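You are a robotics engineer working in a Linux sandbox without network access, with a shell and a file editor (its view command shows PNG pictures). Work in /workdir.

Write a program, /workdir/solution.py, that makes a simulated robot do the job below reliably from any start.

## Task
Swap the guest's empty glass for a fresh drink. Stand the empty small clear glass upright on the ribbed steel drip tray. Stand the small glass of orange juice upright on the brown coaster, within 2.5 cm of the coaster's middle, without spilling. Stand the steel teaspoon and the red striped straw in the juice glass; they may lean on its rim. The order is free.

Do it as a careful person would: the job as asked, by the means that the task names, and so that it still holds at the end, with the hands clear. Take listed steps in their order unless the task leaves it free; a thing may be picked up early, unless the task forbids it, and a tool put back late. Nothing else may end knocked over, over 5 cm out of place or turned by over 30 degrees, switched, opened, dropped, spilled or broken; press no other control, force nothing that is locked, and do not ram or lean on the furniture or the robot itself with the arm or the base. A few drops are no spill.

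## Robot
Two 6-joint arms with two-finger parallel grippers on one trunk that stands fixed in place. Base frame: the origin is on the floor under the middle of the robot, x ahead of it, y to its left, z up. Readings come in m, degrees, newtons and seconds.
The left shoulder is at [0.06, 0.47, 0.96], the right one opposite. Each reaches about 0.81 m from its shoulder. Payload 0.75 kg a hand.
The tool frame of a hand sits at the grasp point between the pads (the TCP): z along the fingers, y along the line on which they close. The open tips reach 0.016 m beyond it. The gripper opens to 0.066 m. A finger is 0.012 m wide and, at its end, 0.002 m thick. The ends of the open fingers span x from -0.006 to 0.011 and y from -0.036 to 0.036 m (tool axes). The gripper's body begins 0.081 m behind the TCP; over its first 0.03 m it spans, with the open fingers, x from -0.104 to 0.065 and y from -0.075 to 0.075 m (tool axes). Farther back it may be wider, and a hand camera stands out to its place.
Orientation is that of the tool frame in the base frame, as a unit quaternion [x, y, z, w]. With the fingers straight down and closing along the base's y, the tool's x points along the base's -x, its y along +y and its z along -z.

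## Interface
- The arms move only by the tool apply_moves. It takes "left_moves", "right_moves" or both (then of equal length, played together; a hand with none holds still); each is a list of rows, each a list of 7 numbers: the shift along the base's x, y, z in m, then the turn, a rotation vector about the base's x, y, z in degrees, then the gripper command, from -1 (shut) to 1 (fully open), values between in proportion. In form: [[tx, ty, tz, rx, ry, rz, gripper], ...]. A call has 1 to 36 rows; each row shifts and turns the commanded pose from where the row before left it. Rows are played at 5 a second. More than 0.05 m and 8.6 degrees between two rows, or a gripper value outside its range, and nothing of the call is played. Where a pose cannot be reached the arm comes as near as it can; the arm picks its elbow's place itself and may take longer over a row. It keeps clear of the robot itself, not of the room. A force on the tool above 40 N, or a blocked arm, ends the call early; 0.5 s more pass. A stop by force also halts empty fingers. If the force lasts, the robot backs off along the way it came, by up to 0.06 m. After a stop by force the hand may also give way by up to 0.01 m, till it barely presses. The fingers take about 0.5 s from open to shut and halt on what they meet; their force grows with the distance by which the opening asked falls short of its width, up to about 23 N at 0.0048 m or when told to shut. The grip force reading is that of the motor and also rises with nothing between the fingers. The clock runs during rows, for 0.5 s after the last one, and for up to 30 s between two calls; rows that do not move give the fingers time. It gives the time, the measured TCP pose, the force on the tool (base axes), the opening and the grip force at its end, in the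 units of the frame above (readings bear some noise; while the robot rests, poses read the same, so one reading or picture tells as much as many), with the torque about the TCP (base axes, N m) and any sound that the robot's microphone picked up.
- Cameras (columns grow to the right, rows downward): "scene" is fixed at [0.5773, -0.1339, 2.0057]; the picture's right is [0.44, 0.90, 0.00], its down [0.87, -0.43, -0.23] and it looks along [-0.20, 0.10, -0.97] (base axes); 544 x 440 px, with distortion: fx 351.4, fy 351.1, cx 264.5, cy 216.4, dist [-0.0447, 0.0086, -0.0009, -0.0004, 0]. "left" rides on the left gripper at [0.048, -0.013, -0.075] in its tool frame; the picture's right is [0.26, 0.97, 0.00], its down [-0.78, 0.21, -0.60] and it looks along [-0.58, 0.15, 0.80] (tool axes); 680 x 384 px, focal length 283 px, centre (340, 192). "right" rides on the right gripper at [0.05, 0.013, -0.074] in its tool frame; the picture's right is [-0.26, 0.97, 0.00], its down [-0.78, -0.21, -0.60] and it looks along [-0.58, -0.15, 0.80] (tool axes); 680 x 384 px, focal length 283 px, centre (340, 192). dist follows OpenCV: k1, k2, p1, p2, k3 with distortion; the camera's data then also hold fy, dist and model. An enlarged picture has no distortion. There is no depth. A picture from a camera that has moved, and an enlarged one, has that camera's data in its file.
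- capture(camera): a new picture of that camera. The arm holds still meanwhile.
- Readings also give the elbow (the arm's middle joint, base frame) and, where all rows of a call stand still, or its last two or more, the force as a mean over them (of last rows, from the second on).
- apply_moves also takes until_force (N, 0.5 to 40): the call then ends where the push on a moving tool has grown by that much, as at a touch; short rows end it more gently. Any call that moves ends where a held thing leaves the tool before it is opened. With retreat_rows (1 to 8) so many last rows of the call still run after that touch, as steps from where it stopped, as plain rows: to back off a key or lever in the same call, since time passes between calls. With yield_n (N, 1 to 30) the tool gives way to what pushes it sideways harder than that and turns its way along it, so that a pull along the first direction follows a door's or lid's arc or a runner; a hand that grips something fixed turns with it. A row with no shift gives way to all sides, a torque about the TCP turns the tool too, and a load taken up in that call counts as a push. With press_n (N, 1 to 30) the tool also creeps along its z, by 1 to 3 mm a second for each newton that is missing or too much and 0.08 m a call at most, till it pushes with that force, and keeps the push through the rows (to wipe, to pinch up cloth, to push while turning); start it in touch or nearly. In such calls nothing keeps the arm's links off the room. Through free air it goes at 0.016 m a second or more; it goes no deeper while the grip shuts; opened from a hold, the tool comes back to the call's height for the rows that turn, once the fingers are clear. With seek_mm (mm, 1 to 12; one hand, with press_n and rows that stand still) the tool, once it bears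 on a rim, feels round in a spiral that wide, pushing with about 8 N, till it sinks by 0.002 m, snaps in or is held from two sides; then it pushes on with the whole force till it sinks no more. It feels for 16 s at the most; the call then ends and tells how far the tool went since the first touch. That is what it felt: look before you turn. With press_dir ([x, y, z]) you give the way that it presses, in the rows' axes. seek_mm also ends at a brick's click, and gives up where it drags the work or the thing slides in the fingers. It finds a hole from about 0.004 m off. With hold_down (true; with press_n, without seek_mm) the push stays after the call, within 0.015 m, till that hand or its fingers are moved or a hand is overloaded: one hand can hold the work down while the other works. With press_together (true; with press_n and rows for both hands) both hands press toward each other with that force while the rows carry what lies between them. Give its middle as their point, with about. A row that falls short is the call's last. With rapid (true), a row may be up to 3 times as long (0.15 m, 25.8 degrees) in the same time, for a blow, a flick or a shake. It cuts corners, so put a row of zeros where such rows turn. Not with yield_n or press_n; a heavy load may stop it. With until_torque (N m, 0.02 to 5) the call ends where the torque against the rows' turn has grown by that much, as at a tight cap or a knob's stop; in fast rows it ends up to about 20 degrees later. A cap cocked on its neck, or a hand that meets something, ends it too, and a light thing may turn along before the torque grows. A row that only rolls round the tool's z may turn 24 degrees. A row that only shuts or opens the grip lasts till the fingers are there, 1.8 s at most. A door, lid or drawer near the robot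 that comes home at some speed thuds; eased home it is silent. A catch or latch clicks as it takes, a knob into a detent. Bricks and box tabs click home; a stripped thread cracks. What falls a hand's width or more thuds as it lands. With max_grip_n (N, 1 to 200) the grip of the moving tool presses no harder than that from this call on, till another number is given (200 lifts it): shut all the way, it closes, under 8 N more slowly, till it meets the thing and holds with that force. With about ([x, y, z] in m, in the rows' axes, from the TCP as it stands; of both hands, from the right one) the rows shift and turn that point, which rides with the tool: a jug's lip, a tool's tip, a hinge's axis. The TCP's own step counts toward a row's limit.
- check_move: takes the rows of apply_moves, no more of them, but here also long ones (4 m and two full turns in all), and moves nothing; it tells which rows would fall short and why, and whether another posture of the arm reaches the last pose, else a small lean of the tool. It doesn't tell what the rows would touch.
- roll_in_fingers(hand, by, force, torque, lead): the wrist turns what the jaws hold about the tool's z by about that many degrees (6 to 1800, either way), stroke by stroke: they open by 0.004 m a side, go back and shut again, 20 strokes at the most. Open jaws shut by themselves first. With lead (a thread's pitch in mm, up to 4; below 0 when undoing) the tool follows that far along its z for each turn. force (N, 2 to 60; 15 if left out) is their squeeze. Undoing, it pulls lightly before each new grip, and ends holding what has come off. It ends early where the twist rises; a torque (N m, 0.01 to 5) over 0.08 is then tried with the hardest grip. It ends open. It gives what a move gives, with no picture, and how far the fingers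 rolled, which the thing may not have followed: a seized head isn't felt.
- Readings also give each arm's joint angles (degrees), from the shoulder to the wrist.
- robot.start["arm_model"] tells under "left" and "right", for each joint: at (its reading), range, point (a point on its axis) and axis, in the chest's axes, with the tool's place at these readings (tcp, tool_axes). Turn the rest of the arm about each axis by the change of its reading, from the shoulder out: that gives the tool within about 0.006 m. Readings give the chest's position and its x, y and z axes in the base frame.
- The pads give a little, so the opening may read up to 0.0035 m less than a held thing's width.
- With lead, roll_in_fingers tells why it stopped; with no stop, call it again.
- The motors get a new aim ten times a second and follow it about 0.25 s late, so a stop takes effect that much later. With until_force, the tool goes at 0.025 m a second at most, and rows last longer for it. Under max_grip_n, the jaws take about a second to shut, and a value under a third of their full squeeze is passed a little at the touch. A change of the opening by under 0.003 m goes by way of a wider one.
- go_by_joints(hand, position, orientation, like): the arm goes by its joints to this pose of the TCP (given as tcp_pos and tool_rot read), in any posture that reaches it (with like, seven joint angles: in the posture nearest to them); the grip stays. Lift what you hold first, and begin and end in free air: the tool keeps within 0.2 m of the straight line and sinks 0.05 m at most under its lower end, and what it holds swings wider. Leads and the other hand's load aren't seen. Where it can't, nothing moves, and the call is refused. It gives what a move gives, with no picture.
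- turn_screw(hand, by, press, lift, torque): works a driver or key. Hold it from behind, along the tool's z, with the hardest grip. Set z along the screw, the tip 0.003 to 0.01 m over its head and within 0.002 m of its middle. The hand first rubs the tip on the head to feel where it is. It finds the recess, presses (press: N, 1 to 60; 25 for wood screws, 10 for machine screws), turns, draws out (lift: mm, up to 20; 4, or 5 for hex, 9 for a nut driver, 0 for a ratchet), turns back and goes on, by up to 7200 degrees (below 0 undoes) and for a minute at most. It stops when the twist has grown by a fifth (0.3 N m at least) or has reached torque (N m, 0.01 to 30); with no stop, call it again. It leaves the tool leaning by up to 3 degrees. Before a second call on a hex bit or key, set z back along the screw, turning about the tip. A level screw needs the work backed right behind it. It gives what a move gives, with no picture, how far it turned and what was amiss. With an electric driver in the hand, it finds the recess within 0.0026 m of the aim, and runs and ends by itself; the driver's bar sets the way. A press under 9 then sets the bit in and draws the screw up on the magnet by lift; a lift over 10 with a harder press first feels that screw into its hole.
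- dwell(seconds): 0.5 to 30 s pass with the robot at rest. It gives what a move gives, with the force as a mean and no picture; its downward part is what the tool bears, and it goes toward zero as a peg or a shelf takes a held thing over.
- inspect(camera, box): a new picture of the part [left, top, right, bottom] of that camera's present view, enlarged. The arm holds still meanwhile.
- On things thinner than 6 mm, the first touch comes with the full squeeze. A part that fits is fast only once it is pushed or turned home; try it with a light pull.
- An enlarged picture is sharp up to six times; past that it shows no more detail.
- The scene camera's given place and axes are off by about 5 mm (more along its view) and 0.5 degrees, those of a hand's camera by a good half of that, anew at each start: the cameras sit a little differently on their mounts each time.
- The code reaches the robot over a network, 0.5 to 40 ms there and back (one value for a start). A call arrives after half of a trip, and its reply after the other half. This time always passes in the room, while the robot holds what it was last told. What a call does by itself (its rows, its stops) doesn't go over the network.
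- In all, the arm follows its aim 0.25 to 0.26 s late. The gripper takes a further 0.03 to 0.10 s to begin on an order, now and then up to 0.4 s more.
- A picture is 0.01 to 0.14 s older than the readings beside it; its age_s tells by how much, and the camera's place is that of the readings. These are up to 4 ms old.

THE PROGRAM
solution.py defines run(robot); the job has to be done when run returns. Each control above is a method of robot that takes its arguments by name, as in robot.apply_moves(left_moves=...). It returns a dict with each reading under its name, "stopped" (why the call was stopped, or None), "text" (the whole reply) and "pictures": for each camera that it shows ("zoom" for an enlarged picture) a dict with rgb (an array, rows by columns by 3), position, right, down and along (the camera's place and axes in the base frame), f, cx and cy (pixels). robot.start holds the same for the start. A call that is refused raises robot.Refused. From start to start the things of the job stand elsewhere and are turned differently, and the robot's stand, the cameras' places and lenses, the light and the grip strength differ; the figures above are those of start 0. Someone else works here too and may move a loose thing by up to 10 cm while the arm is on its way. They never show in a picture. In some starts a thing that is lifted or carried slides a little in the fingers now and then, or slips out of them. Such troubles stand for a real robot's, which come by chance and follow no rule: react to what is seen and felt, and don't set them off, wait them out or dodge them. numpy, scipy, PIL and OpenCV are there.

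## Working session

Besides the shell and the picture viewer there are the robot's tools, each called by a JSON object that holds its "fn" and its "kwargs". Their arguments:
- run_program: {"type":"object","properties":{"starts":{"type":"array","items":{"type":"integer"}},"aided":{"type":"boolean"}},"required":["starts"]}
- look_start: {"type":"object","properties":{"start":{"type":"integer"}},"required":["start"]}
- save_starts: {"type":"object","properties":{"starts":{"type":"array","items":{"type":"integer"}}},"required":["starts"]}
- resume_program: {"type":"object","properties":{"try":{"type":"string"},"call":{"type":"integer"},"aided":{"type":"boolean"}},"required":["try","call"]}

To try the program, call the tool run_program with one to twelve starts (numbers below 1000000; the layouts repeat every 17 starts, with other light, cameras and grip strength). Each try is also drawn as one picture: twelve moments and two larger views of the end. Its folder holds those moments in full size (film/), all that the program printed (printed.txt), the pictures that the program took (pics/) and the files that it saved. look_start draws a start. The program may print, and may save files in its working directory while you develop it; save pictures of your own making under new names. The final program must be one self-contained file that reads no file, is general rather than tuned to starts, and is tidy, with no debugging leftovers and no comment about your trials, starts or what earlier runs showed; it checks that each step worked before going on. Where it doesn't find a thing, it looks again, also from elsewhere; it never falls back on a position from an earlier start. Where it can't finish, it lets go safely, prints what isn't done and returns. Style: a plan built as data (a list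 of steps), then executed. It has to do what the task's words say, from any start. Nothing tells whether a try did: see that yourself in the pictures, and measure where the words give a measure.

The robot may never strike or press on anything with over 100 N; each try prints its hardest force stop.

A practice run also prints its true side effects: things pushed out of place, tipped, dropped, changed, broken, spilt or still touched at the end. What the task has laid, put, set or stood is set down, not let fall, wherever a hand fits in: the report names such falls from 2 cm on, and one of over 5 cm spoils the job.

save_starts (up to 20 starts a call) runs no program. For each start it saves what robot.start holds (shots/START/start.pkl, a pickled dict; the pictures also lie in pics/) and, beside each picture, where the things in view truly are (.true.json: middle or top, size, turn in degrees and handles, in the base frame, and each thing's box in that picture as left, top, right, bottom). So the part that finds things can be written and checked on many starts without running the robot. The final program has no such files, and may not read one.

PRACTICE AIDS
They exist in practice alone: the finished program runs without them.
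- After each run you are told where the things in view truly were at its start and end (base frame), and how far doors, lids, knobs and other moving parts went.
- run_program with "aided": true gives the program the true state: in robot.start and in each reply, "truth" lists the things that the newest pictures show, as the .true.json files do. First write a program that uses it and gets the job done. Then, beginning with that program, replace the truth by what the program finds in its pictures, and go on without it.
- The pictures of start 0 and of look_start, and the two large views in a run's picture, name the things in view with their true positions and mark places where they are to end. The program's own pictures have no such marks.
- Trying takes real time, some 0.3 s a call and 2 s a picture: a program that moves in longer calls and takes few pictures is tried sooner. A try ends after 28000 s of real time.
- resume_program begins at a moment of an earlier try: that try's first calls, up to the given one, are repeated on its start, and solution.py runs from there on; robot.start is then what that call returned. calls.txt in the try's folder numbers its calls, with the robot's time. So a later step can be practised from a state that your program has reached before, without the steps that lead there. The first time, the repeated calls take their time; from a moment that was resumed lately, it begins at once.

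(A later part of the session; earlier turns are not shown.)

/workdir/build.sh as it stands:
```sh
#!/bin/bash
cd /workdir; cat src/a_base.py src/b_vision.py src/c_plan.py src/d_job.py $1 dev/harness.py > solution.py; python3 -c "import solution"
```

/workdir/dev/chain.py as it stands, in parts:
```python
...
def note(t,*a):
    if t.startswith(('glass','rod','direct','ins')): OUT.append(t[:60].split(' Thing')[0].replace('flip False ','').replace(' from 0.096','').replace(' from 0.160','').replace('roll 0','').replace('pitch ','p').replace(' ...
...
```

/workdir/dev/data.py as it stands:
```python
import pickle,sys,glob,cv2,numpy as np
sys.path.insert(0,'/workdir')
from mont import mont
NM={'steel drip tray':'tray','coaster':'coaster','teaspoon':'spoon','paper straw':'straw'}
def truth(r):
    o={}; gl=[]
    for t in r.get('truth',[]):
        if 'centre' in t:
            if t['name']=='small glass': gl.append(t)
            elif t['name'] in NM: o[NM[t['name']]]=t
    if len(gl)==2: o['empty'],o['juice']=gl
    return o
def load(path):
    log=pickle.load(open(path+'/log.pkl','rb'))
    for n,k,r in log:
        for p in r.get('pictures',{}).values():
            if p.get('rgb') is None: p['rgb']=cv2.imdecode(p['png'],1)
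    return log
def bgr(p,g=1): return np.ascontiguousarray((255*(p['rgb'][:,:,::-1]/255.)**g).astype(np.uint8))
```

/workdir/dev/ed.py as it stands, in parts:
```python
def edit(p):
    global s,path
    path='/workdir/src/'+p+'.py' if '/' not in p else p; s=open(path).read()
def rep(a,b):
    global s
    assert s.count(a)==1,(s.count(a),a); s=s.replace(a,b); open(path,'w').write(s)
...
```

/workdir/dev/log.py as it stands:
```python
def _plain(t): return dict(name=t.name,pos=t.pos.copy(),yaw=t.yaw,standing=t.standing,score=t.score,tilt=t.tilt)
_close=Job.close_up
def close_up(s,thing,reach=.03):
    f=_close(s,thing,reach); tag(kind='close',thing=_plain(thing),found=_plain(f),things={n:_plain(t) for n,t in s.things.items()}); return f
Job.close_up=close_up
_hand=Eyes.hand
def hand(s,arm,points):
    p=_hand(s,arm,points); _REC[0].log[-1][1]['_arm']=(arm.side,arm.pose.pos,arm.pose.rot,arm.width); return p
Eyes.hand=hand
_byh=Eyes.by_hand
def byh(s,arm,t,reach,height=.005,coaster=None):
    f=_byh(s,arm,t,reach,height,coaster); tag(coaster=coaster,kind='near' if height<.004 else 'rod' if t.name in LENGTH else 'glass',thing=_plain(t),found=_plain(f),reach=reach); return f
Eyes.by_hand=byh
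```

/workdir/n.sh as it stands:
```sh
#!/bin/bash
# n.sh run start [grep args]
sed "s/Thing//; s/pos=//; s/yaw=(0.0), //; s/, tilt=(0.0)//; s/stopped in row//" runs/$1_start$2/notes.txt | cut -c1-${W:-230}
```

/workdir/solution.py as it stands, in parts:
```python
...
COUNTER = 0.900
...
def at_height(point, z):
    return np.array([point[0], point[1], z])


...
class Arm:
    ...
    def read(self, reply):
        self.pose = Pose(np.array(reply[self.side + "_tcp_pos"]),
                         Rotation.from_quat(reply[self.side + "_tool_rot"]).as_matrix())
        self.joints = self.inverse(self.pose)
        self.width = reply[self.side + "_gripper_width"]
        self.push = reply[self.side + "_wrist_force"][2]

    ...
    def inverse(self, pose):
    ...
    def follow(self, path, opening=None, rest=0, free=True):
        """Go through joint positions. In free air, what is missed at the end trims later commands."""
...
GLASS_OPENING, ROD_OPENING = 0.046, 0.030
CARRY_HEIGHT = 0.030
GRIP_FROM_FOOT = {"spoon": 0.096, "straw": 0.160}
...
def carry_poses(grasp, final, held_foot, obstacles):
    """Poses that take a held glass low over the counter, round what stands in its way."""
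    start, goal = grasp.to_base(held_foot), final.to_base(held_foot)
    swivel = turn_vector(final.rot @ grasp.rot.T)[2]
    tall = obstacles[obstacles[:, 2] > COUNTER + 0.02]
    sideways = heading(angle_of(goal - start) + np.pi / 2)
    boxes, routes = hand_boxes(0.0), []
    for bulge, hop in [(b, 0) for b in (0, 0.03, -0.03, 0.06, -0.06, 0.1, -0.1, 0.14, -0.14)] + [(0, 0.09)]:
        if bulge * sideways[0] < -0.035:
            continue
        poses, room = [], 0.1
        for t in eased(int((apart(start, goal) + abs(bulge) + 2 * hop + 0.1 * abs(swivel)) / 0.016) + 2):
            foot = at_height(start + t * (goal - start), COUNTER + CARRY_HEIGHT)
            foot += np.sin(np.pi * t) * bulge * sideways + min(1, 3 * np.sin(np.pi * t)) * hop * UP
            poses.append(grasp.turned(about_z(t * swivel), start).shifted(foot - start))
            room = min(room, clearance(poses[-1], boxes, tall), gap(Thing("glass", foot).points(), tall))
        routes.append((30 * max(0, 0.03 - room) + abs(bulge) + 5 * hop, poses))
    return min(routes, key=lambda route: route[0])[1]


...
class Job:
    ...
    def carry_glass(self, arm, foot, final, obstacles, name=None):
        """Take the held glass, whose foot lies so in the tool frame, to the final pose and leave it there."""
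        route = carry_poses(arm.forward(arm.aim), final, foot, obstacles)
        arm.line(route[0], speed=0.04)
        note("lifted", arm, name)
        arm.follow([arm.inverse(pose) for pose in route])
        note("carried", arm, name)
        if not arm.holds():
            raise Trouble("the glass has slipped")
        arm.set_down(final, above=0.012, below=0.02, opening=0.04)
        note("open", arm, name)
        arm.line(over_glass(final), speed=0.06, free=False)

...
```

```bash
cd /workdir; cp -r src /tmp/src_013; python3 - <<'EOF'
exec(open('/workdir/dev/ed.py').read())
edit('c_plan')
rep("CARRY_HEIGHT = 0.030","CARRY_HEIGHT = 0.028")
rep("foot = at_height(start + t * (goal - start), COUNTER + CARRY_HEIGHT)","foot = at_height(start + t * (goal - start), goal[2] + CARRY_HEIGHT)")
edit('d_job')
rep("""        arm.follow([arm.inverse(pose) for pose in route])
""","""        for first in range(0, len(route), 4):
            arm.follow([arm.inverse(pose) for pose in route[first:first + 4]])
            note("under way", arm, name)
""")
rep('''        """Take the held glass, whose foot lies so in the tool frame, to the final pose and leave it there."""
''','''        """Take the held glass, whose foot lies so in the tool frame, to the final pose and leave it there.

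        It goes in short stretches, so that the arm's sag is made up for on the way.
        """
''')
EOF
cat dev/ed.py; cat dev/chain.py; ./build.sh dev/log.py; grep -n "CARRY_HEIGHT" solution.py
```

```text
def edit(p):
    global s,path
    path='/workdir/src/'+p+'.py' if '/' not in p else p; s=open(path).read()
def rep(a,b):
    global s
    assert s.count(a)==1,(s.count(a),a); s=s.replace(a,b); open(path,'w').write(s)
def between(a,b,new):
    global s
    i=s.index(a); j=s.index(b,i); s=s[:i]+new+s[j:]; open(path,'w').write(s)
import pickle,json,time,sys
for f in ('a_base','b_vision','c_plan','d_job'): exec(open(f'/workdir/src/{f}.py').read())
exec(open('/workdir/dev/plantest.py').read().split('\n',2)[2].split("if __name__")[0])
OUT=[]
def note(t,*a):
    if t.startswith(('glass','rod','direct','ins')): OUT.append(t[:60].split(' Thing')[0].replace('flip False ','').replace(' from 0.096','').replace(' from 0.160','').replace('roll 0','').replace('pitch ','p').replace('rod ','').replace('glass ',''))
def rehearse(*a): pass
class Mock(Job):
    def line_up(s,arm,thing,hover):
        if not np.isfinite(arm.strain(hover(thing))): OUT.append('HOVER?')
        return thing
    def travel(s,*a,**k): pass
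    def park(s,arm): pass
    def carry_glass(s,*a): pass
    def take_rod(s,g,rod):
        note(f"rod {g.name} {g.arm.side[0]} flip {g.flip} pitch {np.degrees(g.pitch):.0f} roll {np.degrees(g.roll):.0f} from {g.from_foot:.3f}")
        return g.pose(rod).to_tool(g.ends(rod))
    def lay_rod(s,g,held,spot): s.things[spot.name]=spot; OUT.append(f'laid {spot.pos[:2].round(2)} {np.degrees(spot.yaw):.0f}')
    def insert(s,arm,name,held,glass,entry,final):
        del s.things[name]; f,t=final.to_base(held); note(f'ins {arm.strain(entry,final):.1f}')
        s.things[name]=Thing(name,glass.pos,angle_of(t-f),True)
Eyes.glass_from_above=lambda *a:None
Arm.follow=lambda *a,**k:None; Arm.line=Arm.settle=Arm.grip=Arm.follow
def chain(i,seed):
    class Rb: start=pickle.load(open(f'/workdir/shots/{i}/start.pkl','rb'))
    W=truth_things(json.load(open(f'/workdir/shots/{i}/pics/000_scene.true.json'))['things'])
    j=Mock(Rb); j.lost=set(); j.things=W; rng=np.random.default_rng(seed*100+i); OUT.clear()
    for a in j.arms: a.width=.004
    j.near_edge=min(W[n].pos[0] for n in ('coaster','juice',*LENGTH))-FOOT_RADIUS
    if seed:
        e=rng.normal(0,.009,3)*[1,1,0]
        for t in W.values(): t.pos=t.pos+e
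        j.near_edge+=e[0]
    if seed>=MOVED:
        n=rng.choice(['spoon','spoon','straw','straw','juice','empty'])
        while True:
            t=replace(W[n],pos=W[n].pos+rng.uniform(.04,.1)*heading(rng.uniform(0,7)),yaw=W[n].yaw+rng.uniform(-.5,.5))
            if gap(t.points(),j.obstacles(n))>.01 and t.points()[:,0].min()>j.near_edge-.02: break
        W[n]=j.grounded(t); OUT.append(f'moved {n} {t.pos[:2].round(2)} {np.degrees(t.yaw):.0f}')
    ok=True; t0=time.time()
    for st in PLAN:
        for k in range(5):
            if st.holds(j,st.thing,st.place): break
            try: st.do(j,st.thing,st.place)
            except Trouble as e: OUT.append('FAIL '+str(e)); ok=False; break
    print(i,seed,' | '.join(OUT),f'{time.time()-t0:.0f}s',flush=True); return j
MOVED=10
if __name__=='__main__':
  for seed in map(int,sys.argv[1].split(',')):
    for i in (map(int,sys.argv[2].split(',')) if len(sys.argv)>2 else range(17)): chain(i,seed)
720:CARRY_HEIGHT = 0.028
768:            poses = grasp, grasp.shifted(CARRY_HEIGHT * UP), over_glass(grasp)
805:            foot = at_height(start + t * (goal - start), goal[2] + CARRY_HEIGHT)
```

```bash
cd /workdir; sed -i 's/def line_up(s,arm,thing,hover):/def line_up(s,arm,thing,hover,coaster=None):/' dev/chain.py; (OMP_NUM_THREADS=1 nohup python3 dev/chain.py 10,11,12,13,14,15 > /tmp/chain_a.txt 2>&1 &) ; sleep 45; cat /tmp/chain_a.txt
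```

```text
0 10 moved spoon [ 0.52 -0.12] -109 | empty left side 1 tilt 20 cost 0.4 | juice left side 1 tilt 28 cost 0.9 | direct inf relayed 4.2 | spoon r p-25  from 0.077 | laid [ 0.48 -0.21] -45 | direct 3.4 relayed 3.4 | spoon r p30  | ins 1.1 | direct 4.2 relayed 6.2 | straw r p30 roll 7 | ins 1.2 19s
1 10 moved juice [ 0.45 -0.02] -145 | empty left side 1 tilt 28 cost 0.9 | juice left side 1 tilt 36 cost 1.4 | direct inf relayed 3.2 | spoon r flip True p-35  from 0.077 | laid [ 0.44 -0.07] -68 | spoon l p30  | ins 0.1 | straw r p30  | ins 0.7 8s
2 10 moved straw [ 0.51 -0.26] 33 | empty left side 1 tilt 10 cost 0.1 | juice left side 1 tilt 28 cost 0.9 | direct 3.9 relayed 5.0 | spoon l p30 roll -7 | ins 0.1 | direct inf relayed 1.9 | straw r flip True p-15  from 0.108 | laid [ 0.44 -0.07] 90 | straw l p30  | ins 0.0 13s
```

{"fn": "run_program", "kwargs": {"starts": [112,96,97,98,99,100,101,102,103,104,105,106], "aided": true}}

```text
start 112: the program ran to its end; ended at 420 s after 272 calls; force stops 0; side effects: none; picture: runs/014_start112/film.png
truly, at the start (base frame, m): small glass middle [0.585, 0.14, 0.949], turned -90.0 degrees; steel drip tray middle [0.603, 0.42, 0.905], turned 153.0 degrees; small glass middle [0.469, -0.084, 0.943], turned 70.0 degrees; coaster middle [0.585, 0.14, 0.903], turned -90.0 degrees; teaspoon middle [0.64, -0.144, 0.907], turned -157.0 degrees; small glass top [0.469, -0.084, 0.908], turned 70.0 degrees; paper straw middle [0.592, -0.286, 0.903], turned -128.0 degrees
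truly, at the end (base frame, m): small glass middle [0.602, 0.415, 0.954], turned -55.0 degrees; steel drip tray middle [0.603, 0.42, 0.905], turned 153.0 degrees; small glass middle [0.584, 0.13, 0.949], turned 115.0 degrees; coaster middle [0.585, 0.139, 0.903], turned -90.0 degrees; teaspoon middle [0.59, 0.148, 0.971], turned -125.0 degrees; small glass top [0.584, 0.13, 0.914], turned 115.0 degrees; paper straw middle [0.587, 0.164, 0.996], turned -85.0 degrees
stand the teaspoon in the juice: the spoon is not under the hand
all done

start 96: the program ran to its end; ended at 645 s after 404 calls; force stops 1, the hardest at 40 N; side effects: none; picture: runs/014_start96/film.png
truly, at the start (base frame, m): small glass middle [0.46, 0.249, 0.949], turned -90.0 degrees; steel drip tray middle [0.607, 0.442, 0.905], turned -154.0 degrees; small glass middle [0.588, 0.089, 0.943], turned -5.0 degrees; coaster middle [0.46, 0.249, 0.903], turned -90.0 degrees; teaspoon middle [0.539, -0.075, 0.907], turned -105.0 degrees; small glass top [0.588, 0.089, 0.908], turned -5.0 degrees; paper straw middle [0.534, -0.227, 0.903], turned 5.0 degrees
truly, at the end (base frame, m): small glass middle [0.603, 0.431, 0.954], turned -57.0 degrees; steel drip tray middle [0.607, 0.442, 0.905], turned -154.0 degrees; small glass middle [0.459, 0.246, 0.949], turned -17.0 degrees; coaster middle [0.46, 0.248, 0.903], turned -90.0 degrees; teaspoon middle [0.472, 0.235, 0.971], turned 125.0 degrees; small glass top [0.459, 0.246, 0.914], turned -17.0 degrees; paper straw middle [0.479, 0.261, 1.0], turned 37.0 degrees
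stand the teaspoon in the juice: the spoon is not under the hand
stand the teaspoon in the juice: the right arm stopped: stopped in row 1 (right hand): the force on the tool passed its limit at 40 N (the readings are from after the stop); the commanded pose is now the measured one
stand the teaspoon in the juice: the juice has moved
stand the teaspoon in the juice: the juice has moved
stand the teaspoon in the juice: the juice has moved
all done

start 97: the program ran to its end; ended at 299 s after 181 calls; force stops 0; side effects: none; picture: runs/014_start97/film.png
truly, at the start (base frame, m): small glass middle [0.375, 0.14, 0.949], turned -90.0 degrees; steel drip tray middle [0.519, 0.295, 0.905], turned 84.0 degrees; small glass middle [0.498, -0.028, 0.943], turned -159.0 degrees; coaster middle [0.375, 0.14, 0.903], turned -90.0 degrees; teaspoon middle [0.528, -0.139, 0.907], turned 163.0 degrees; small glass top [0.498, -0.028, 0.908], turned -159.0 degrees; paper straw middle [0.53, -0.272, 0.903], turned -144.0 degrees
truly, at the end (base frame, m): small glass middle [0.514, 0.284, 0.954], turned -72.0 degrees; steel drip tray middle [0.519, 0.295, 0.905], turned 84.0 degrees; small glass middle [0.379, 0.138, 0.949], turned -172.0 degrees; coaster middle [0.375, 0.139, 0.903], turned -90.0 degrees; teaspoon middle [0.395, 0.133, 0.97], turned 154.0 degrees; small glass top [0.379, 0.138, 0.914], turned -172.0 degrees; paper straw middle [0.378, 0.101, 0.999], turned -72.0 degrees
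all done

start 98: the program ran to its end; ended at 279 s after 255 calls; force stops 0; side effects: none; picture: runs/014_start98/film.png
truly, at the start (base frame, m): small glass middle [0.46, -0.045, 0.949], turned -90.0 degrees; steel drip tray middle [0.459, 0.134, 0.905], turned -174.0 degrees; small glass middle [0.558, -0.133, 0.943], turned -99.0 degrees; coaster middle [0.46, -0.045, 0.903], turned -90.0 degrees; teaspoon middle [0.487, -0.323, 0.907], turned 10.0 degrees; small glass top [0.558, -0.133, 0.908], turned -99.0 degrees; paper straw middle [0.588, -0.468, 0.903], turned 17.0 degrees
truly, at the end (base frame, m): small glass middle [0.47, 0.129, 0.954], turned -95.0 degrees; steel drip tray middle [0.459, 0.134, 0.905], turned -174.0 degrees; small glass middle [0.558, -0.133, 0.943], turned -99.0 degrees; coaster middle [0.46, -0.045, 0.903], turned -90.0 degrees; teaspoon middle [0.568, -0.119, 0.964], turned -117.0 degrees; small glass top [0.558, -0.133, 0.908], turned -99.0 degrees; paper straw middle [0.539, -0.101, 0.993], turned -75.0 degrees
stand the empty glass on the drip tray: the empty has moved
stand the empty glass on the drip tray: the empty has moved
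stand the empty glass on the drip tray: the empty is nowhere to be seen
stand the juice on the coaster: the coaster is not free
stand the empty glass on the drip tray: the empty is nowhere to be seen
stand the juice on the coaster: the coaster is not free
stand the empty glass on the drip tray: the empty is nowhere to be seen
stand the juice on the coaster: the coaster is not free
not done: stand the empty glass on the drip tray
not done: stand the juice on the coaster

start 99: the program ran to its end; ended at 310 s after 191 calls; force stops 0; side effects: none; picture: runs/014_start99/film.png
truly, at the start (base frame, m): small glass middle [0.41, -0.03, 0.949], turned -90.0 degrees; steel drip tray middle [0.519, 0.247, 0.905], turned -135.0 degrees; small glass middle [0.515, -0.129, 0.943], turned -145.0 degrees; coaster middle [0.41, -0.03, 0.903], turned -90.0 degrees; teaspoon middle [0.472, -0.323, 0.907], turned 7.0 degrees; small glass top [0.515, -0.129, 0.908], turned -145.0 degrees; paper straw middle [0.585, -0.411, 0.903], turned 6.0 degrees
truly, at the end (base frame, m): small glass middle [0.514, 0.23, 0.954], turned -77.0 degrees; steel drip tray middle [0.519, 0.247, 0.905], turned -135.0 degrees; small glass middle [0.412, -0.032, 0.949], turned -130.0 degrees; coaster middle [0.411, -0.03, 0.903], turned -90.0 degrees; teaspoon middle [0.43, -0.034, 0.971], turned -163.0 degrees; paper straw middle [0.426, -0.053, 1.0], turned 124.0 degrees
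stand the teaspoon in the juice: the right arm stopped: stopped in row 8 (right hand): the held thing left the tool; the commanded pose is now the measured one
all done

start 100: the program ran to its end; ended at 255 s after 155 calls; force stops 0; side effects: none; picture: runs/014_start100/film.png
truly, at the start (base frame, m): small glass middle [0.46, -0.006, 0.949], turned -90.0 degrees; steel drip tray middle [0.473, 0.198, 0.905], turned -171.0 degrees; small glass middle [0.501, -0.133, 0.943], turned 121.0 degrees; coaster middle [0.46, -0.006, 0.903], turned -90.0 degrees; teaspoon middle [0.569, -0.286, 0.907], turned -13.0 degrees; small glass top [0.501, -0.133, 0.908], turned 121.0 degrees; paper straw middle [0.551, -0.407, 0.903], turned -48.0 degrees
truly, at the end (base frame, m): small glass middle [0.497, 0.203, 0.954], turned -82.0 degrees; steel drip tray middle [0.473, 0.198, 0.905], turned -171.0 degrees; small glass middle [0.468, -0.006, 0.949], turned 141.0 degrees; coaster middle [0.461, -0.005, 0.903], turned -90.0 degrees; teaspoon middle [0.478, 0.008, 0.971], turned -145.0 degrees; small glass top [0.468, -0.006, 0.914], turned 141.0 degrees; paper straw middle [0.444, 0.009, 0.999], turned -32.0 degrees
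all done

start 101: the program ran to its end; ended at 246 s after 154 calls; force stops 0; side effects: none; picture: runs/014_start101/film.png
truly, at the start (base frame, m): small glass middle [0.46, 0.135, 0.949], turned -90.0 degrees; steel drip tray middle [0.547, 0.433, 0.905], turned -178.0 degrees; small glass middle [0.426, 0.012, 0.943], turned 52.0 degrees; coaster middle [0.46, 0.135, 0.903], turned -90.0 degrees; teaspoon middle [0.528, -0.073, 0.907], turned 1.0 degrees; small glass top [0.426, 0.012, 0.908], turned 52.0 degrees; paper straw middle [0.508, -0.354, 0.903], turned -138.0 degrees
truly, at the end (base frame, m): small glass middle [0.543, 0.434, 0.954], turned -50.0 degrees; steel drip tray middle [0.547, 0.433, 0.905], turned -178.0 degrees; small glass middle [0.469, 0.125, 0.949], turned 61.0 degrees; coaster middle [0.46, 0.134, 0.903], turned -90.0 degrees; teaspoon middle [0.451, 0.12, 0.971], turned -7.0 degrees; small glass top [0.469, 0.125, 0.914], turned 61.0 degrees; paper straw middle [0.462, 0.098, 0.999], turned -105.0 degrees
all done

start 102: the program ran to its end; ended at 289 s after 174 calls; force stops 0; side effects: none; picture: runs/014_start102/film.png
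truly, at the start (base frame, m): small glass middle [0.499, 0.14, 0.949], turned -90.0 degrees; steel drip tray middle [0.404, 0.347, 0.905], turned -178.0 degrees; small glass middle [0.466, 0.025, 0.943], turned -66.0 degrees; coaster middle [0.499, 0.14, 0.903], turned -90.0 degrees; teaspoon middle [0.51, -0.19, 0.907], turned -96.0 degrees; small glass top [0.466, 0.025, 0.908], turned -66.0 degrees; paper straw middle [0.68, -0.281, 0.903], turned 139.0 degrees
truly, at the end (base frame, m): small glass middle [0.418, 0.342, 0.954], turned -78.0 degrees; steel drip tray middle [0.404, 0.347, 0.905], turned -178.0 degrees; small glass middle [0.495, 0.13, 0.949], turned -71.0 degrees; coaster middle [0.5, 0.139, 0.903], turned -90.0 degrees; teaspoon middle [0.481, 0.116, 0.971], turned 68.0 degrees; small glass top [0.495, 0.13, 0.914], turned -71.0 degrees; paper straw middle [0.471, 0.107, 0.995], turned -141.0 degrees
all done

start 103: the program ran to its end; ended at 391 s after 240 calls; force stops 0; side effects: none; picture: runs/014_start103/film.png
truly, at the start (base frame, m): small glass middle [0.46, 0.144, 0.949], turned -90.0 degrees; steel drip tray middle [0.614, 0.279, 0.905], turned -174.0 degrees; small glass middle [0.435, -0.067, 0.943], turned -152.0 degrees; coaster middle [0.46, 0.144, 0.903], turned -90.0 degrees; teaspoon middle [0.596, -0.103, 0.907], turned -151.0 degrees; small glass top [0.435, -0.067, 0.908], turned -152.0 degrees; paper straw middle [0.529, -0.282, 0.903], turned -118.0 degrees
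truly, at the end (base frame, m): small glass middle [0.616, 0.28, 0.954], turned -71.0 degrees; steel drip tray middle [0.614, 0.279, 0.905], turned -174.0 degrees; small glass middle [0.462, 0.145, 0.949], turned 178.0 degrees; coaster middle [0.46, 0.143, 0.903], turned -90.0 degrees; teaspoon middle [0.451, 0.131, 0.971], turned 69.0 degrees; small glass top [0.462, 0.145, 0.914], turned 178.0 degrees; paper straw middle [0.452, 0.11, 0.997], turned -126.0 degrees
stand the teaspoon in the juice: the juice has moved
stand the teaspoon in the juice: the spoon has moved
stand the teaspoon in the juice: the fingers missed the spoon
all done

start 104: the program ran to its end; ended at 372 s after 242 calls; force stops 0; side effects: none; picture: runs/014_start104/film.png
truly, at the start (base frame, m): small glass middle [0.46, 0.256, 0.949], turned -90.0 degrees; steel drip tray middle [0.552, 0.464, 0.905], turned 44.0 degrees; small glass middle [0.516, 0.079, 0.943], turned -47.0 degrees; coaster middle [0.46, 0.256, 0.903], turned -90.0 degrees; teaspoon middle [0.5, -0.014, 0.907], turned 0.0 degrees; small glass top [0.516, 0.079, 0.908], turned -47.0 degrees; paper straw middle [0.552, -0.2, 0.903], turned 51.0 degrees
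truly, at the end (base frame, m): small glass middle [0.556, 0.463, 0.954], turned -70.0 degrees; steel drip tray middle [0.552, 0.464, 0.905], turned 44.0 degrees; small glass middle [0.456, 0.241, 0.949], turned -57.0 degrees; coaster middle [0.461, 0.255, 0.903], turned -90.0 degrees; teaspoon middle [0.471, 0.227, 0.972], turned 108.0 degrees; paper straw middle [0.488, 0.254, 0.994], turned 18.0 degrees
stand the teaspoon in the juice: the spoon is not under the hand
all done

start 105: the program ran to its end; ended at 369 s after 236 calls; force stops 0; side effects: none; picture: runs/014_start105/film.png
truly, at the start (base frame, m): small glass middle [0.41, 0.264, 0.949], turned -90.0 degrees; steel drip tray middle [0.449, 0.495, 0.905], turned 136.0 degrees; small glass middle [0.395, 0.162, 0.943], turned -106.0 degrees; coaster middle [0.41, 0.264, 0.903], turned -90.0 degrees; teaspoon middle [0.472, -0.003, 0.907], turned 37.0 degrees; small glass top [0.395, 0.162, 0.908], turned -106.0 degrees; paper straw middle [0.495, -0.137, 0.903], turned -5.0 degrees
truly, at the end (base frame, m): small glass middle [0.468, 0.491, 0.954], turned -46.0 degrees; steel drip tray middle [0.449, 0.495, 0.905], turned 136.0 degrees; small glass middle [0.419, 0.262, 0.949], turned -87.0 degrees; coaster middle [0.412, 0.263, 0.903], turned -90.0 degrees; teaspoon middle [0.433, 0.252, 0.97], turned 137.0 degrees; small glass top [0.419, 0.262, 0.914], turned -87.0 degrees; paper straw middle [0.434, 0.274, 1.003], turned -140.0 degrees
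stand the teaspoon in the juice: the left arm stopped: stopped in row 8 (left hand): the held thing left the tool; the commanded pose is now the measured one
all done

start 106: the program ran to its end; ended at 293 s after 183 calls; force stops 0; side effects: none; picture: runs/014_start106/film.png
truly, at the start (base frame, m): small glass middle [0.46, 0.156, 0.949], turned -90.0 degrees; steel drip tray middle [0.525, 0.368, 0.905], turned 153.0 degrees; small glass middle [0.418, -0.017, 0.943], turned -60.0 degrees; coaster middle [0.46, 0.156, 0.903], turned -90.0 degrees; teaspoon middle [0.544, -0.14, 0.907], turned 137.0 degrees; small glass top [0.418, -0.017, 0.908], turned -60.0 degrees; paper straw middle [0.557, -0.302, 0.903], turned -44.0 degrees
truly, at the end (base frame, m): small glass middle [0.537, 0.362, 0.954], turned -66.0 degrees; steel drip tray middle [0.525, 0.368, 0.905], turned 153.0 degrees; small glass middle [0.47, 0.149, 0.949], turned -40.0 degrees; coaster middle [0.461, 0.155, 0.903], turned -90.0 degrees; teaspoon middle [0.474, 0.131, 0.971], turned 120.0 degrees; small glass top [0.47, 0.149, 0.914], turned -40.0 degrees; paper straw middle [0.443, 0.125, 0.997], turned 54.0 degrees
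all done
```

```bash
cd /workdir; W=230 ./n.sh 014 98 | grep -v "look ('\(tray\|straw\|spoon\|juice\)" | head -48
```

```text
[16 6s c13] look ('coaster', ([ 0.459, -0.04 ,  0.9  ]), score=2.050, tilt=(0.0, 0.0, 0.0)) | true [0.46, -0.045, 0.903] yaw -90.0 tilt 0 z [0.9, 0.906]
[21 6s c16] look ('empty', ([ 0.458, -0.04 ,  0.906]), score=2.173, tilt=(0.0, 0.0, 0.0)) | true [0.46, -0.045, 0.949] yaw -90.0 tilt 0 z [0.906, 0.991]
[24 6s c40] glass empty left side 1 tilt 36 cost 1.9
[26 51s c42] hand ('empty', ([ 0.457 , -0.042,  0.909]), yaw=(0.000), score=0.551, tilt=((-0.029), (0.037), 0.0)) tcp [0.413, 0.016, 1.026] miss [0, -1, -10] w 65.8 | true [0.46, -0.045, 0.949] yaw -90.0 tilt 0 z [0.906, 0.991]
[29 58s c42] before shut tcp [0.481, -0.014, 0.987] miss [0, 1, 0] w 45.9 | true [0.46, -0.045, 0.949] yaw -90.0 tilt 0 z [0.906, 0.991]
[30 59s c42] shut tcp [0.482, -0.014, 0.987] miss [1, 1, 0] w 4.8 | true [0.462, -0.046, 0.949] yaw -88.0 tilt 2 z [0.905, 0.994]
[31 61s c42] lifted tcp [0.483, -0.01, 1.009] miss [1, -2, -11] w 4.8 | true [0.462, -0.041, 0.971] yaw -88.0 tilt 2 z [0.927, 1.016]
[32 62s c42] under way tcp [0.486, 0.027, 1.018] miss [1, 0, -2] w 4.8 | true [0.464, -0.005, 0.981] yaw -89.0 tilt 3 z [0.935, 1.026]
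[33 64s c42] under way tcp [0.489, 0.09, 1.025] miss [-1, 0, 5] w 4.8 | true [0.466, 0.06, 0.987] yaw -92.0 tilt 3 z [0.942, 1.033]
[34 65s c42] under way tcp [0.494, 0.145, 1.024] miss [0, 0, 4] w 4.7 | true [0.47, 0.115, 0.986] yaw -94.0 tilt 3 z [0.941, 1.031]
[35 66s c42] under way tcp [0.496, 0.162, 1.022] miss [0, 0, 2] w 4.7 | true [0.471, 0.133, 0.984] yaw -95.0 tilt 3 z [0.939, 1.03]
[35 66s c42] carried tcp [0.496, 0.162, 1.022] miss [0, 0, 2] w 4.7 | true [0.471, 0.133, 0.984] yaw -95.0 tilt 3 z [0.939, 1.03]
[44 73s c42] open tcp [0.496, 0.16, 0.993] miss [-1, -1, 0] w 39.6 | true [0.47, 0.129, 0.954] yaw -95.0 tilt 0 z [0.911, 0.996]
[48 79s c43] look ('coaster', ([ 0.459, -0.041,  0.9  ]), score=2.129, tilt=(0.0, 0.0, 0.0)) | true [0.46, -0.045, 0.903] yaw -90.0 tilt 0 z [0.9, 0.906]
[68 79s c45] look None | true [0.47, 0.129, 0.954] yaw -95.0 tilt 0 z [0.911, 0.996]
[84 106s c47] sweep ('empty', ([ 0.422, -0.064,  0.906     ]), score=0.984, tilt=(0.0, 0.0, 0.0)) | true [0.47, 0.129, 0.954] yaw -95.0 tilt 0 z [0.911, 0.996]
[84 106s c48] glass empty left side 1 tilt 36 cost 1.8
[86 113s c49] hand ('empty', ([ 0.408, -0.029,  0.888]), yaw=(0.000), score=0.478, tilt=((0.052), (0.116), 0.0)) tcp [0.381, -0.005, 1.027] miss [0, 2, -9] w 65.9 | true [0.47, 0.129, 0.954] yaw -95.0 tilt 0 z [0.911, 0.996]
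[86 113s c49] TROUBLE the empty has moved | true [0.47, 0.129, 0.954] yaw -95.0 tilt 0 z [0.911, 0.996]
[89 120s c50] look ('coaster', ([ 0.459, -0.041,  0.9  ]), score=2.144, tilt=(0.0, 0.0, 0.0)) | true [0.46, -0.045, 0.903] yaw -90.0 tilt 0 z [0.9, 0.906]
[109 120s c52] look None | true [0.47, 0.129, 0.954] yaw -95.0 tilt 0 z [0.911, 0.996]
[125 147s c54] sweep ('empty', ([ 0.466, -0.034,  0.906     ]), score=0.917, tilt=(0.0, 0.0, 0.0)) | true [0.47, 0.129, 0.954] yaw -95.0 tilt 0 z [0.911, 0.996]
[125 147s c55] glass empty left side -1 tilt 36 cost 2.0
[127 154s c56] hand ('empty', ([ 0.423, -0.001,  0.902]), yaw=(-0.000), score=0.486, tilt=((0.065), (0.128), 0.0)) tcp [0.42, 0.02, 1.027] miss [0, -2, -9] w 65.9 | true [0.47, 0.129, 0.954] yaw -95.0 tilt 0 z [0.911, 0.996]
[127 154s c56] TROUBLE the empty has moved | true [0.47, 0.129, 0.954] yaw -95.0 tilt 0 z [0.911, 0.996]
[130 161s c57] look ('coaster', ([ 0.459, -0.041,  0.9  ]), score=2.144, tilt=(0.0, 0.0, 0.0)) | true [0.46, -0.045, 0.903] yaw -90.0 tilt 0 z [0.9, 0.906]
[150 161s c59] look None | true [0.47, 0.129, 0.954] yaw -95.0 tilt 0 z [0.911, 0.996]
[152 161s c60] TROUBLE the empty is nowhere to be seen | true [0.47, 0.129, 0.954] yaw -95.0 tilt 0 z [0.911, 0.996]
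[152 161s c60] TROUBLE the coaster is not free | true [0.558, -0.133, 0.943] yaw -99.0 tilt 0 z [0.9, 0.985]
[155 171s c62] hand ('juice', ([ 0.546, -0.133,  0.905]), yaw=(-0.000), score=0.894, tilt=((0.063), (-0.073), 0.0)) tcp [0.571, -0.106, 1.096] miss [2, 2, -9] w 66.2 | true [0.558, -0.133, 0.943] yaw -99.0 tilt 0 z [0.9, 0.985]
[157 173s c64] hand ('juice', ([ 0.542, -0.132,  0.907]), yaw=(-0.000), score=0.878, tilt=((0.051), (-0.103), 0.0)) tcp [0.566, -0.105, 1.098] miss [1, 1, -10] w 66.2 | true [0.558, -0.133, 0.943] yaw -99.0 tilt 0 z [0.9, 0.985]
[157 173s c64] rod spoon right flip False pitch 20 roll 0 from 0.096
[159 181s c68] hand ('spoon', ([ 0.485, -0.325,  0.905 ]), yaw=(0.154), score=0.710, tilt=((-0.032), (-0.026), 0.0)) tcp [0.402, -0.338, 0.97] miss [-3, -4, 12] w 66.2 | true [0.487, -0.323, 0.907] yaw 10.0 tilt 0 z [0.9, 0.914]
[161 186s c71] hand ('spoon', ([ 0.485, -0.324,  0.904]), yaw=(0.153), score=0.680, tilt=((-0.040), (-0.037), 0.0)) tcp [0.421, -0.335, 0.966] miss [-2, 0, 3] w 66.2 | true [0.487, -0.323, 0.907] yaw 10.0 tilt 0 z [0.9, 0.914]
[168 195s c71] touched nominal z 0.917 tcp [0.455, -0.33, 0.92] miss [0, 0, 0] w 29.8 | true [0.487, -0.323, 0.907] yaw 10.0 tilt 0 z [0.9, 0.914]
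[169 195s c74] near ('spoon', ([ 0.489, -0.323 ,  0.903]), yaw=(0.165), score=0.624, tilt=((-0.028), (-0.033), 0.0)) off [0.004 0.001 0.000] tcp [0.455, -0.33, 0.92] miss [0, 0, 0] w 29.8 | true [0.487, -0.323, 0.907] yaw 10.0 til
[170 199s c74] shut tcp [0.454, -0.327, 0.92] miss [-2, 3, 0] w 7.1 | true [0.487, -0.323, 0.907] yaw 10.0 tilt 0 z [0.9, 0.915]
[171 200s c74] lifted tcp [0.455, -0.326, 0.946] miss [0, 2, -1] w 7.1 | true [0.488, -0.323, 0.933] yaw 10.0 tilt 1 z [0.925, 0.941] | mine [0.491, -0.321, 0.936] yaw 9 el -1 footz 0.938
[175 211s c74] entry tcp [0.567, -0.102, 1.113] miss [1, 0, 0] w 7.1 | true [0.569, -0.108, 1.076] yaw -118.0 tilt 69 z [1.007, 1.144] | mine [0.567, -0.106, 1.076] yaw -120 el 69 footz 1.011
[176 211s c74] still ('juice', ([ 0.559, -0.129,  0.9  ]), score=1.499, tilt=(0.0, 0.0, 0.0)) | true [0.558, -0.133, 0.943] yaw -99.0 tilt 0 z [0.9, 0.985]
[178 214s c74] final tcp [0.556, -0.114, 1.027] miss [-2, -2, 5] w 7.1 | true [0.559, -0.119, 0.99] yaw -117.0 tilt 70 z [0.922, 1.059] | mine [0.556, -0.117, 0.99] yaw -119 el 70 footz 0.925
[179 216s c74] released tcp [0.556, -0.114, 1.027] miss [-2, -2, 5] w 23.9 | true [0.564, -0.117, 0.965] yaw -123.0 tilt 56 z [0.903, 1.027]
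[181 223s c74] parked tcp [0.265, -0.644, 1.134] miss [-2, -1, 14] w 23.9 | true [0.564, -0.117, 0.965] yaw -123.0 tilt 56 z [0.903, 1.027]
[183 223s c75] look ('coaster', ([ 0.459, -0.041,  0.9  ]), score=2.142, tilt=(0.0, 0.0, 0.0)) | true [0.46, -0.045, 0.903] yaw -90.0 tilt 0 z [0.9, 0.906]
[203 223s c77] look None | true [0.47, 0.129, 0.954] yaw -95.0 tilt 0 z [0.911, 0.996]
[205 223s c78] TROUBLE the empty is nowhere to be seen | true [0.47, 0.129, 0.954] yaw -95.0 tilt 0 z [0.911, 0.996]
[205 223s c78] TROUBLE the coaster is not free | true [0.558, -0.133, 0.943] yaw -99.0 tilt 0 z [0.9, 0.985]
[208 233s c81] hand ('juice', ([ 0.555, -0.127,  0.901]), yaw=(0.000), score=0.854, tilt=((0.005), (0.022), 0.0)) tcp [0.518, -0.078, 1.153] miss [4, 3, -5] w 66.0 | true [0.558, -0.133, 0.943] yaw -99.0 tilt 0 z [0.9, 0.985]
```

View /workdir/runs/014_start98/film.png

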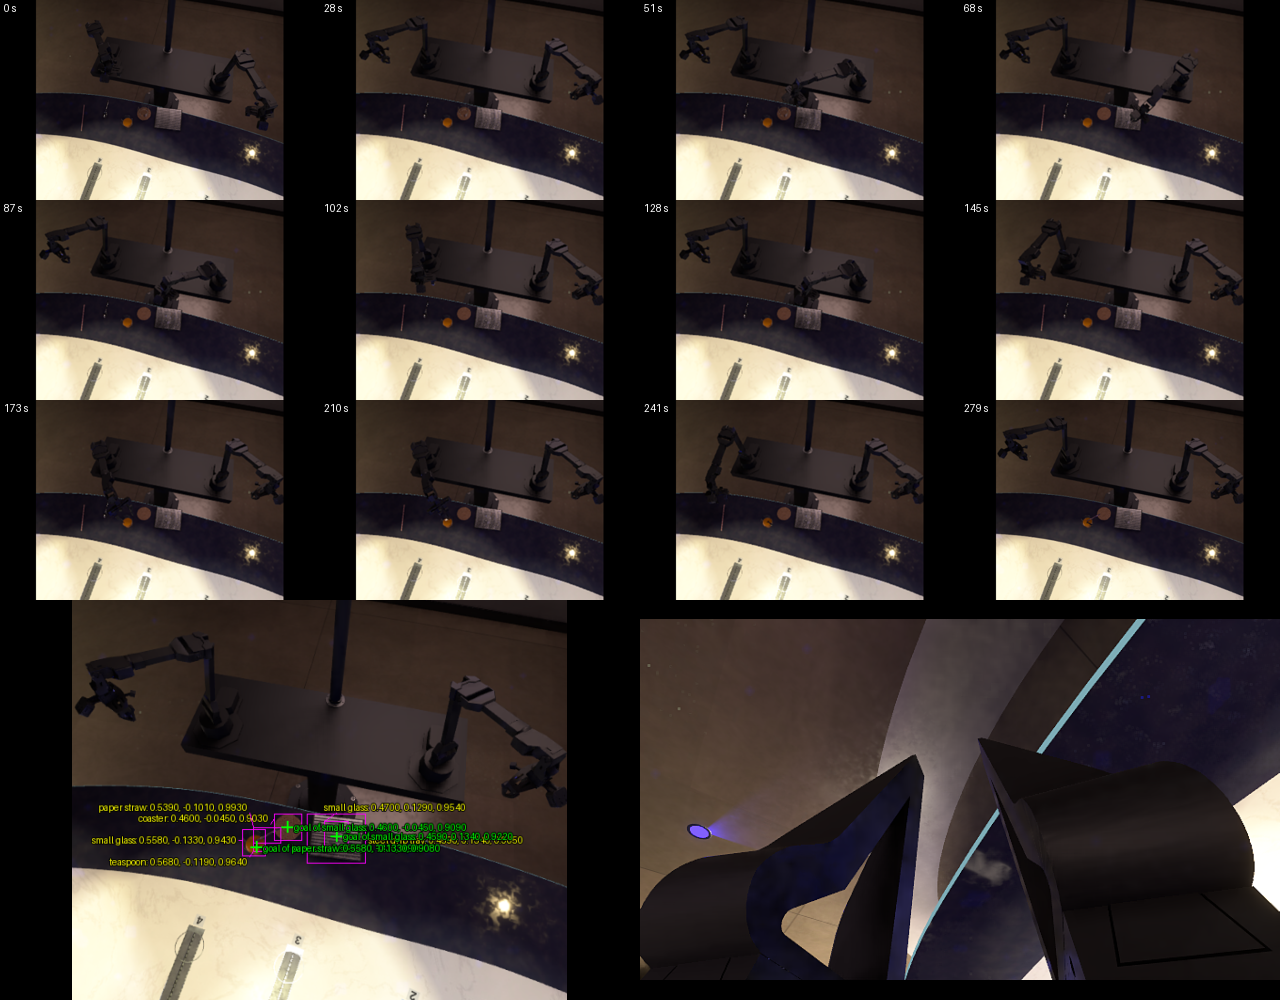

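```bash
cd /workdir; cat dev/mkset.py; cat dev/vis.py; ls runs/014_start98/pics | sed -n 1,80p | tr '\n' ' '; cat dev/log.py; cat dev/harness.py
```

```text
exec(open('dev/vis.py').read())
S=dict(near=[],close=[],tile=[],rod=[],glass=[],lean=[],entry=[])
for d in sorted(sum([glob.glob(f'runs/{r}_start*') for r in sys.argv[1:]],[])):
    log=load(d); last={}
    for i,(n,k,r) in enumerate(log):
        tr=truth(r); last={**last,**tr}
        g=k.get('_tag')
        if not g: continue
        p=dict(r['pictures']['zoom']); p['rgb']=None
        kind=g['kind'].rstrip('2')
        if kind in S: S[kind].append(dict(g,run=d[5:],i=i,pic=p,truth=dict(last),arm=k.get('_arm')))
pickle.dump(S,open('/tmp/set.pkl','wb')); print({k:len(v) for k,v in S.items()})
import sys,time; sys.path.insert(0,'/workdir/dev')
from data import *
for f in ('a_base','b_vision','c_plan'): exec(open(f'/workdir/src/{f}.py').read())
def tthings(r): return {n:Thing(n,at_height(t['centre'],t['foot_top_z'][0]),rad(t['yaw'])*(n in SYMMETRY)) for n,t in truth(r).items()}
def showview(v,things=(),layer=None):
    im=np.ascontiguousarray((255*(v.rgb[:,:,::-1]/255.)**.6*(.3+.7*v.seen[...,None])).astype(np.uint8))
    if layer=='edge':
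        e=v.layers['edge']; im=cv2.cvtColor(np.dstack([(np.angle(e)/np.pi*90+90),0*e.real+255,abs(e)*255]).astype(np.uint8),cv2.COLOR_HSV2BGR)
    elif layer: im=np.ascontiguousarray((255*np.dstack([v.layers['cork'],v.layers['orange'],v.layers['red']])).astype(np.uint8))
    for t,shape,col in things:
        for part in shape:
            c=(v.flatten(Pose(t.pos,about_z(t.yaw)).turned(turn(getattr(t,'tilt',0)*heading(angle_of(v.centre-v.eye)+np.pi/2)),v.centre).to_base(part.points[part.weights>0]))-v.centre)/v.cell+v.middle
            for r,q,_ in c: cv2.circle(im,(int(round(q)),int(round(r))),1,col,-1)
    return np.ascontiguousarray(im[::-1,::-1])
def finger_corners(pose,opening):
    lo,hi=hand_boxes(opening)
    return [pose.to_base(np.array(list(product(*zip(a,b))))) for a,b in zip(lo[4:],hi[4:])]
def pose_of(r,side): return Pose(np.array(r[side+'_tcp_pos']),Rotation.from_quat(r[side+'_tool_rot']).as_matrix())
import re
def hand_samples(run,s):
    log=load(f'runs/{run}_start{s}'); out=[]; names=[]
    for l in open(f'runs/{run}_start{s}/printed.txt'):
        m=re.match(r'\[(\d+) \d+s\] (glass|rod) (\w+)',l)
        if m: names.append((int(m[1]),m[3]))
    for i,(n,k,r) in enumerate(log):
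        if n=='capture' and k['camera']!='scene':
            name=[b for a,b in names if a<i][-1]; T=tthings(r); T2=tthings(log[i+1][2])
            if name in T: out.append((s,i,name,T[name],r['pictures'][k['camera']],log[i+1][2]['pictures']['zoom'],pose_of(log[i-1][2],k['camera'])))
    return out
def dataset(kind):
    S=pickle.load(open('/tmp/set.pkl','rb'))[kind]
    for s in S: s['pic']['rgb']=cv2.imdecode(s['pic']['png'],1)
    return S
def tthing(s,n):
    t=s['truth'][n]; z=t['foot_top_z'][0]
    return Thing(n,at_height(t['centre'],.9 if n in LENGTH or z<.903 else z),rad(t['yaw'])*(n in SYMMETRY))
000_left.json 000_left.png 000_right.json 000_right.png 000_scene.json 000_scene.png 004_zoom.json 004_zoom.png 005_zoom.json 005_zoom.png 006_zoom.json 006_zoom.png 007_zoom.json 007_zoom.png 008_zoom.json 008_zoom.png 009_zoom.json 009_zoom.png 010_zoom.json 010_zoom.png 011_zoom.json 011_zoom.png 012_zoom.json 012_zoom.png 013_zoom.json 013_zoom.png 014_zoom.json 014_zoom.png 015_zoom.json 015_zoom.png 016_zoom.json 016_zoom.png 018_zoom.json 018_zoom.png 019_zoom.json 019_zoom.png 020_zoom.json 020_zoom.png 021_zoom.json 021_zoom.png 022_zoom.json 022_zoom.png 023_zoom.json 023_zoom.png 024_zoom.json 024_zoom.png 026_zoom.json 026_zoom.png 027_zoom.json 027_zoom.png 031_zoom.json 031_zoom.png 057_zoom.json 057_zoom.png 058_zoom.json 058_zoom.png 059_zoom.json 059_zoom.png 060_zoom.json 060_zoom.png 061_zoom.json 061_zoom.png 062_zoom.json 062_zoom.png 063_zoom.json 063_zoom.png 064_zoom.json 064_zoom.png 065_zoom.json 065_zoom.png 066_zoom.json 066_zoom.png 067_zoom.json 067_zoom.png 068_zoom.json 068_zoom.png 069_zoom.json 069_zoom.png 070_zoom.json 070_zoom.png def _plain(t): return dict(name=t.name,pos=t.pos.copy(),yaw=t.yaw,standing=t.standing,score=t.score,tilt=t.tilt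)
_close=Job.close_up
def close_up(s,thing,reach=.03):
    f=_close(s,thing,reach); tag(kind='close',thing=_plain(thing),found=_plain(f),things={n:_plain(t) for n,t in s.things.items()}); return f
Job.close_up=close_up
_hand=Eyes.hand
def hand(s,arm,points):
    p=_hand(s,arm,points); _REC[0].log[-1][1]['_arm']=(arm.side,arm.pose.pos,arm.pose.rot,arm.width); return p
Eyes.hand=hand
_byh=Eyes.by_hand
def byh(s,arm,t,reach,height=.005,coaster=None):
    f=_byh(s,arm,t,reach,height,coaster); tag(coaster=coaster,kind='near' if height<.004 else 'rod' if t.name in LENGTH else 'glass',thing=_plain(t),found=_plain(f),reach=reach); return f
Eyes.by_hand=byh
import pickle as _pickle
_NM={'steel drip tray':'tray','coaster':'coaster','teaspoon':'spoon','paper straw':'straw'}
class _Rec:
    def __init__(s,robot): s.r=robot; s.start=robot.start; s.log=[('start',{},robot.start)]; s.Refused=robot.Refused; s.last=robot.start
    def __getattr__(s,n):
        def f(**k):
            r=getattr(s.r,n)(**k); s.log.append((n,k,r)); s.last=r
            if 'time' in r: s.t=r['time']; s.reading=r
            return r
        return f
    t=0; reading=None
_REC=[None]
def _truth(r,prev={}):
    o={}; gl=[]
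    for t in r.get('truth',[]):
        if 'centre' in t:
            if t['name']=='small glass': gl.append(t)
            elif t['name'] in _NM: o[_NM[t['name']]]=t
    if len(gl)==2: o['empty'],o['juice']=gl
    return o
def note(text,arm=None,name=None,held=None):
    R=_REC[0]; import re; text=re.sub(r'np.float64|array|name=|standing=False, |, tilt=0.0','',re.sub(r'(\.\d{3})\d+',r'\1',text)); import time; s=f'[{len(R.log)-1} {R.t:.0f}s c{time.process_time():.0f}] {text}'
    if arm is not None:
        s+=f' tcp {arm.pose.pos.round(3).tolist()} miss {((arm.pose.pos-arm.forward(arm.aim).pos)*1e3).round().astype(int).tolist()} w {arm.width*1e3:.1f}'
    t=_truth(R.last).get(name)
    if t:
        s+=f' | true {t["centre"]} yaw {t["yaw"]} tilt {t["tilt"]} z {t["foot_top_z"]}'
    if held is not None:
        e=arm.pose.to_base(held); d=e[0]-e[1]
        s+=f' | mine {e.mean(0).round(3).tolist()} yaw {np.degrees(angle_of(d)):.0f} el {np.degrees(np.arcsin(-d[2]/np.linalg.norm(d))):.0f} footz {e[0][2]:.3f}'
    open('notes.txt','a').write(s+'\n')
def tag(**k): _REC[0].log[-1][1]['_tag']=k
_run=run
def run(robot):
    _REC[0]=_Rec(robot)
    try: _run(_REC[0])
    finally:
        for n,k,r in _REC[0].log:
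            for p in r.get('pictures',{}).values():
                p['png']=cv2.imencode('.png',p['rgb'])[1]; p['rgb']=None
        _pickle.dump(_REC[0].log,open('log.pkl','wb'))
```

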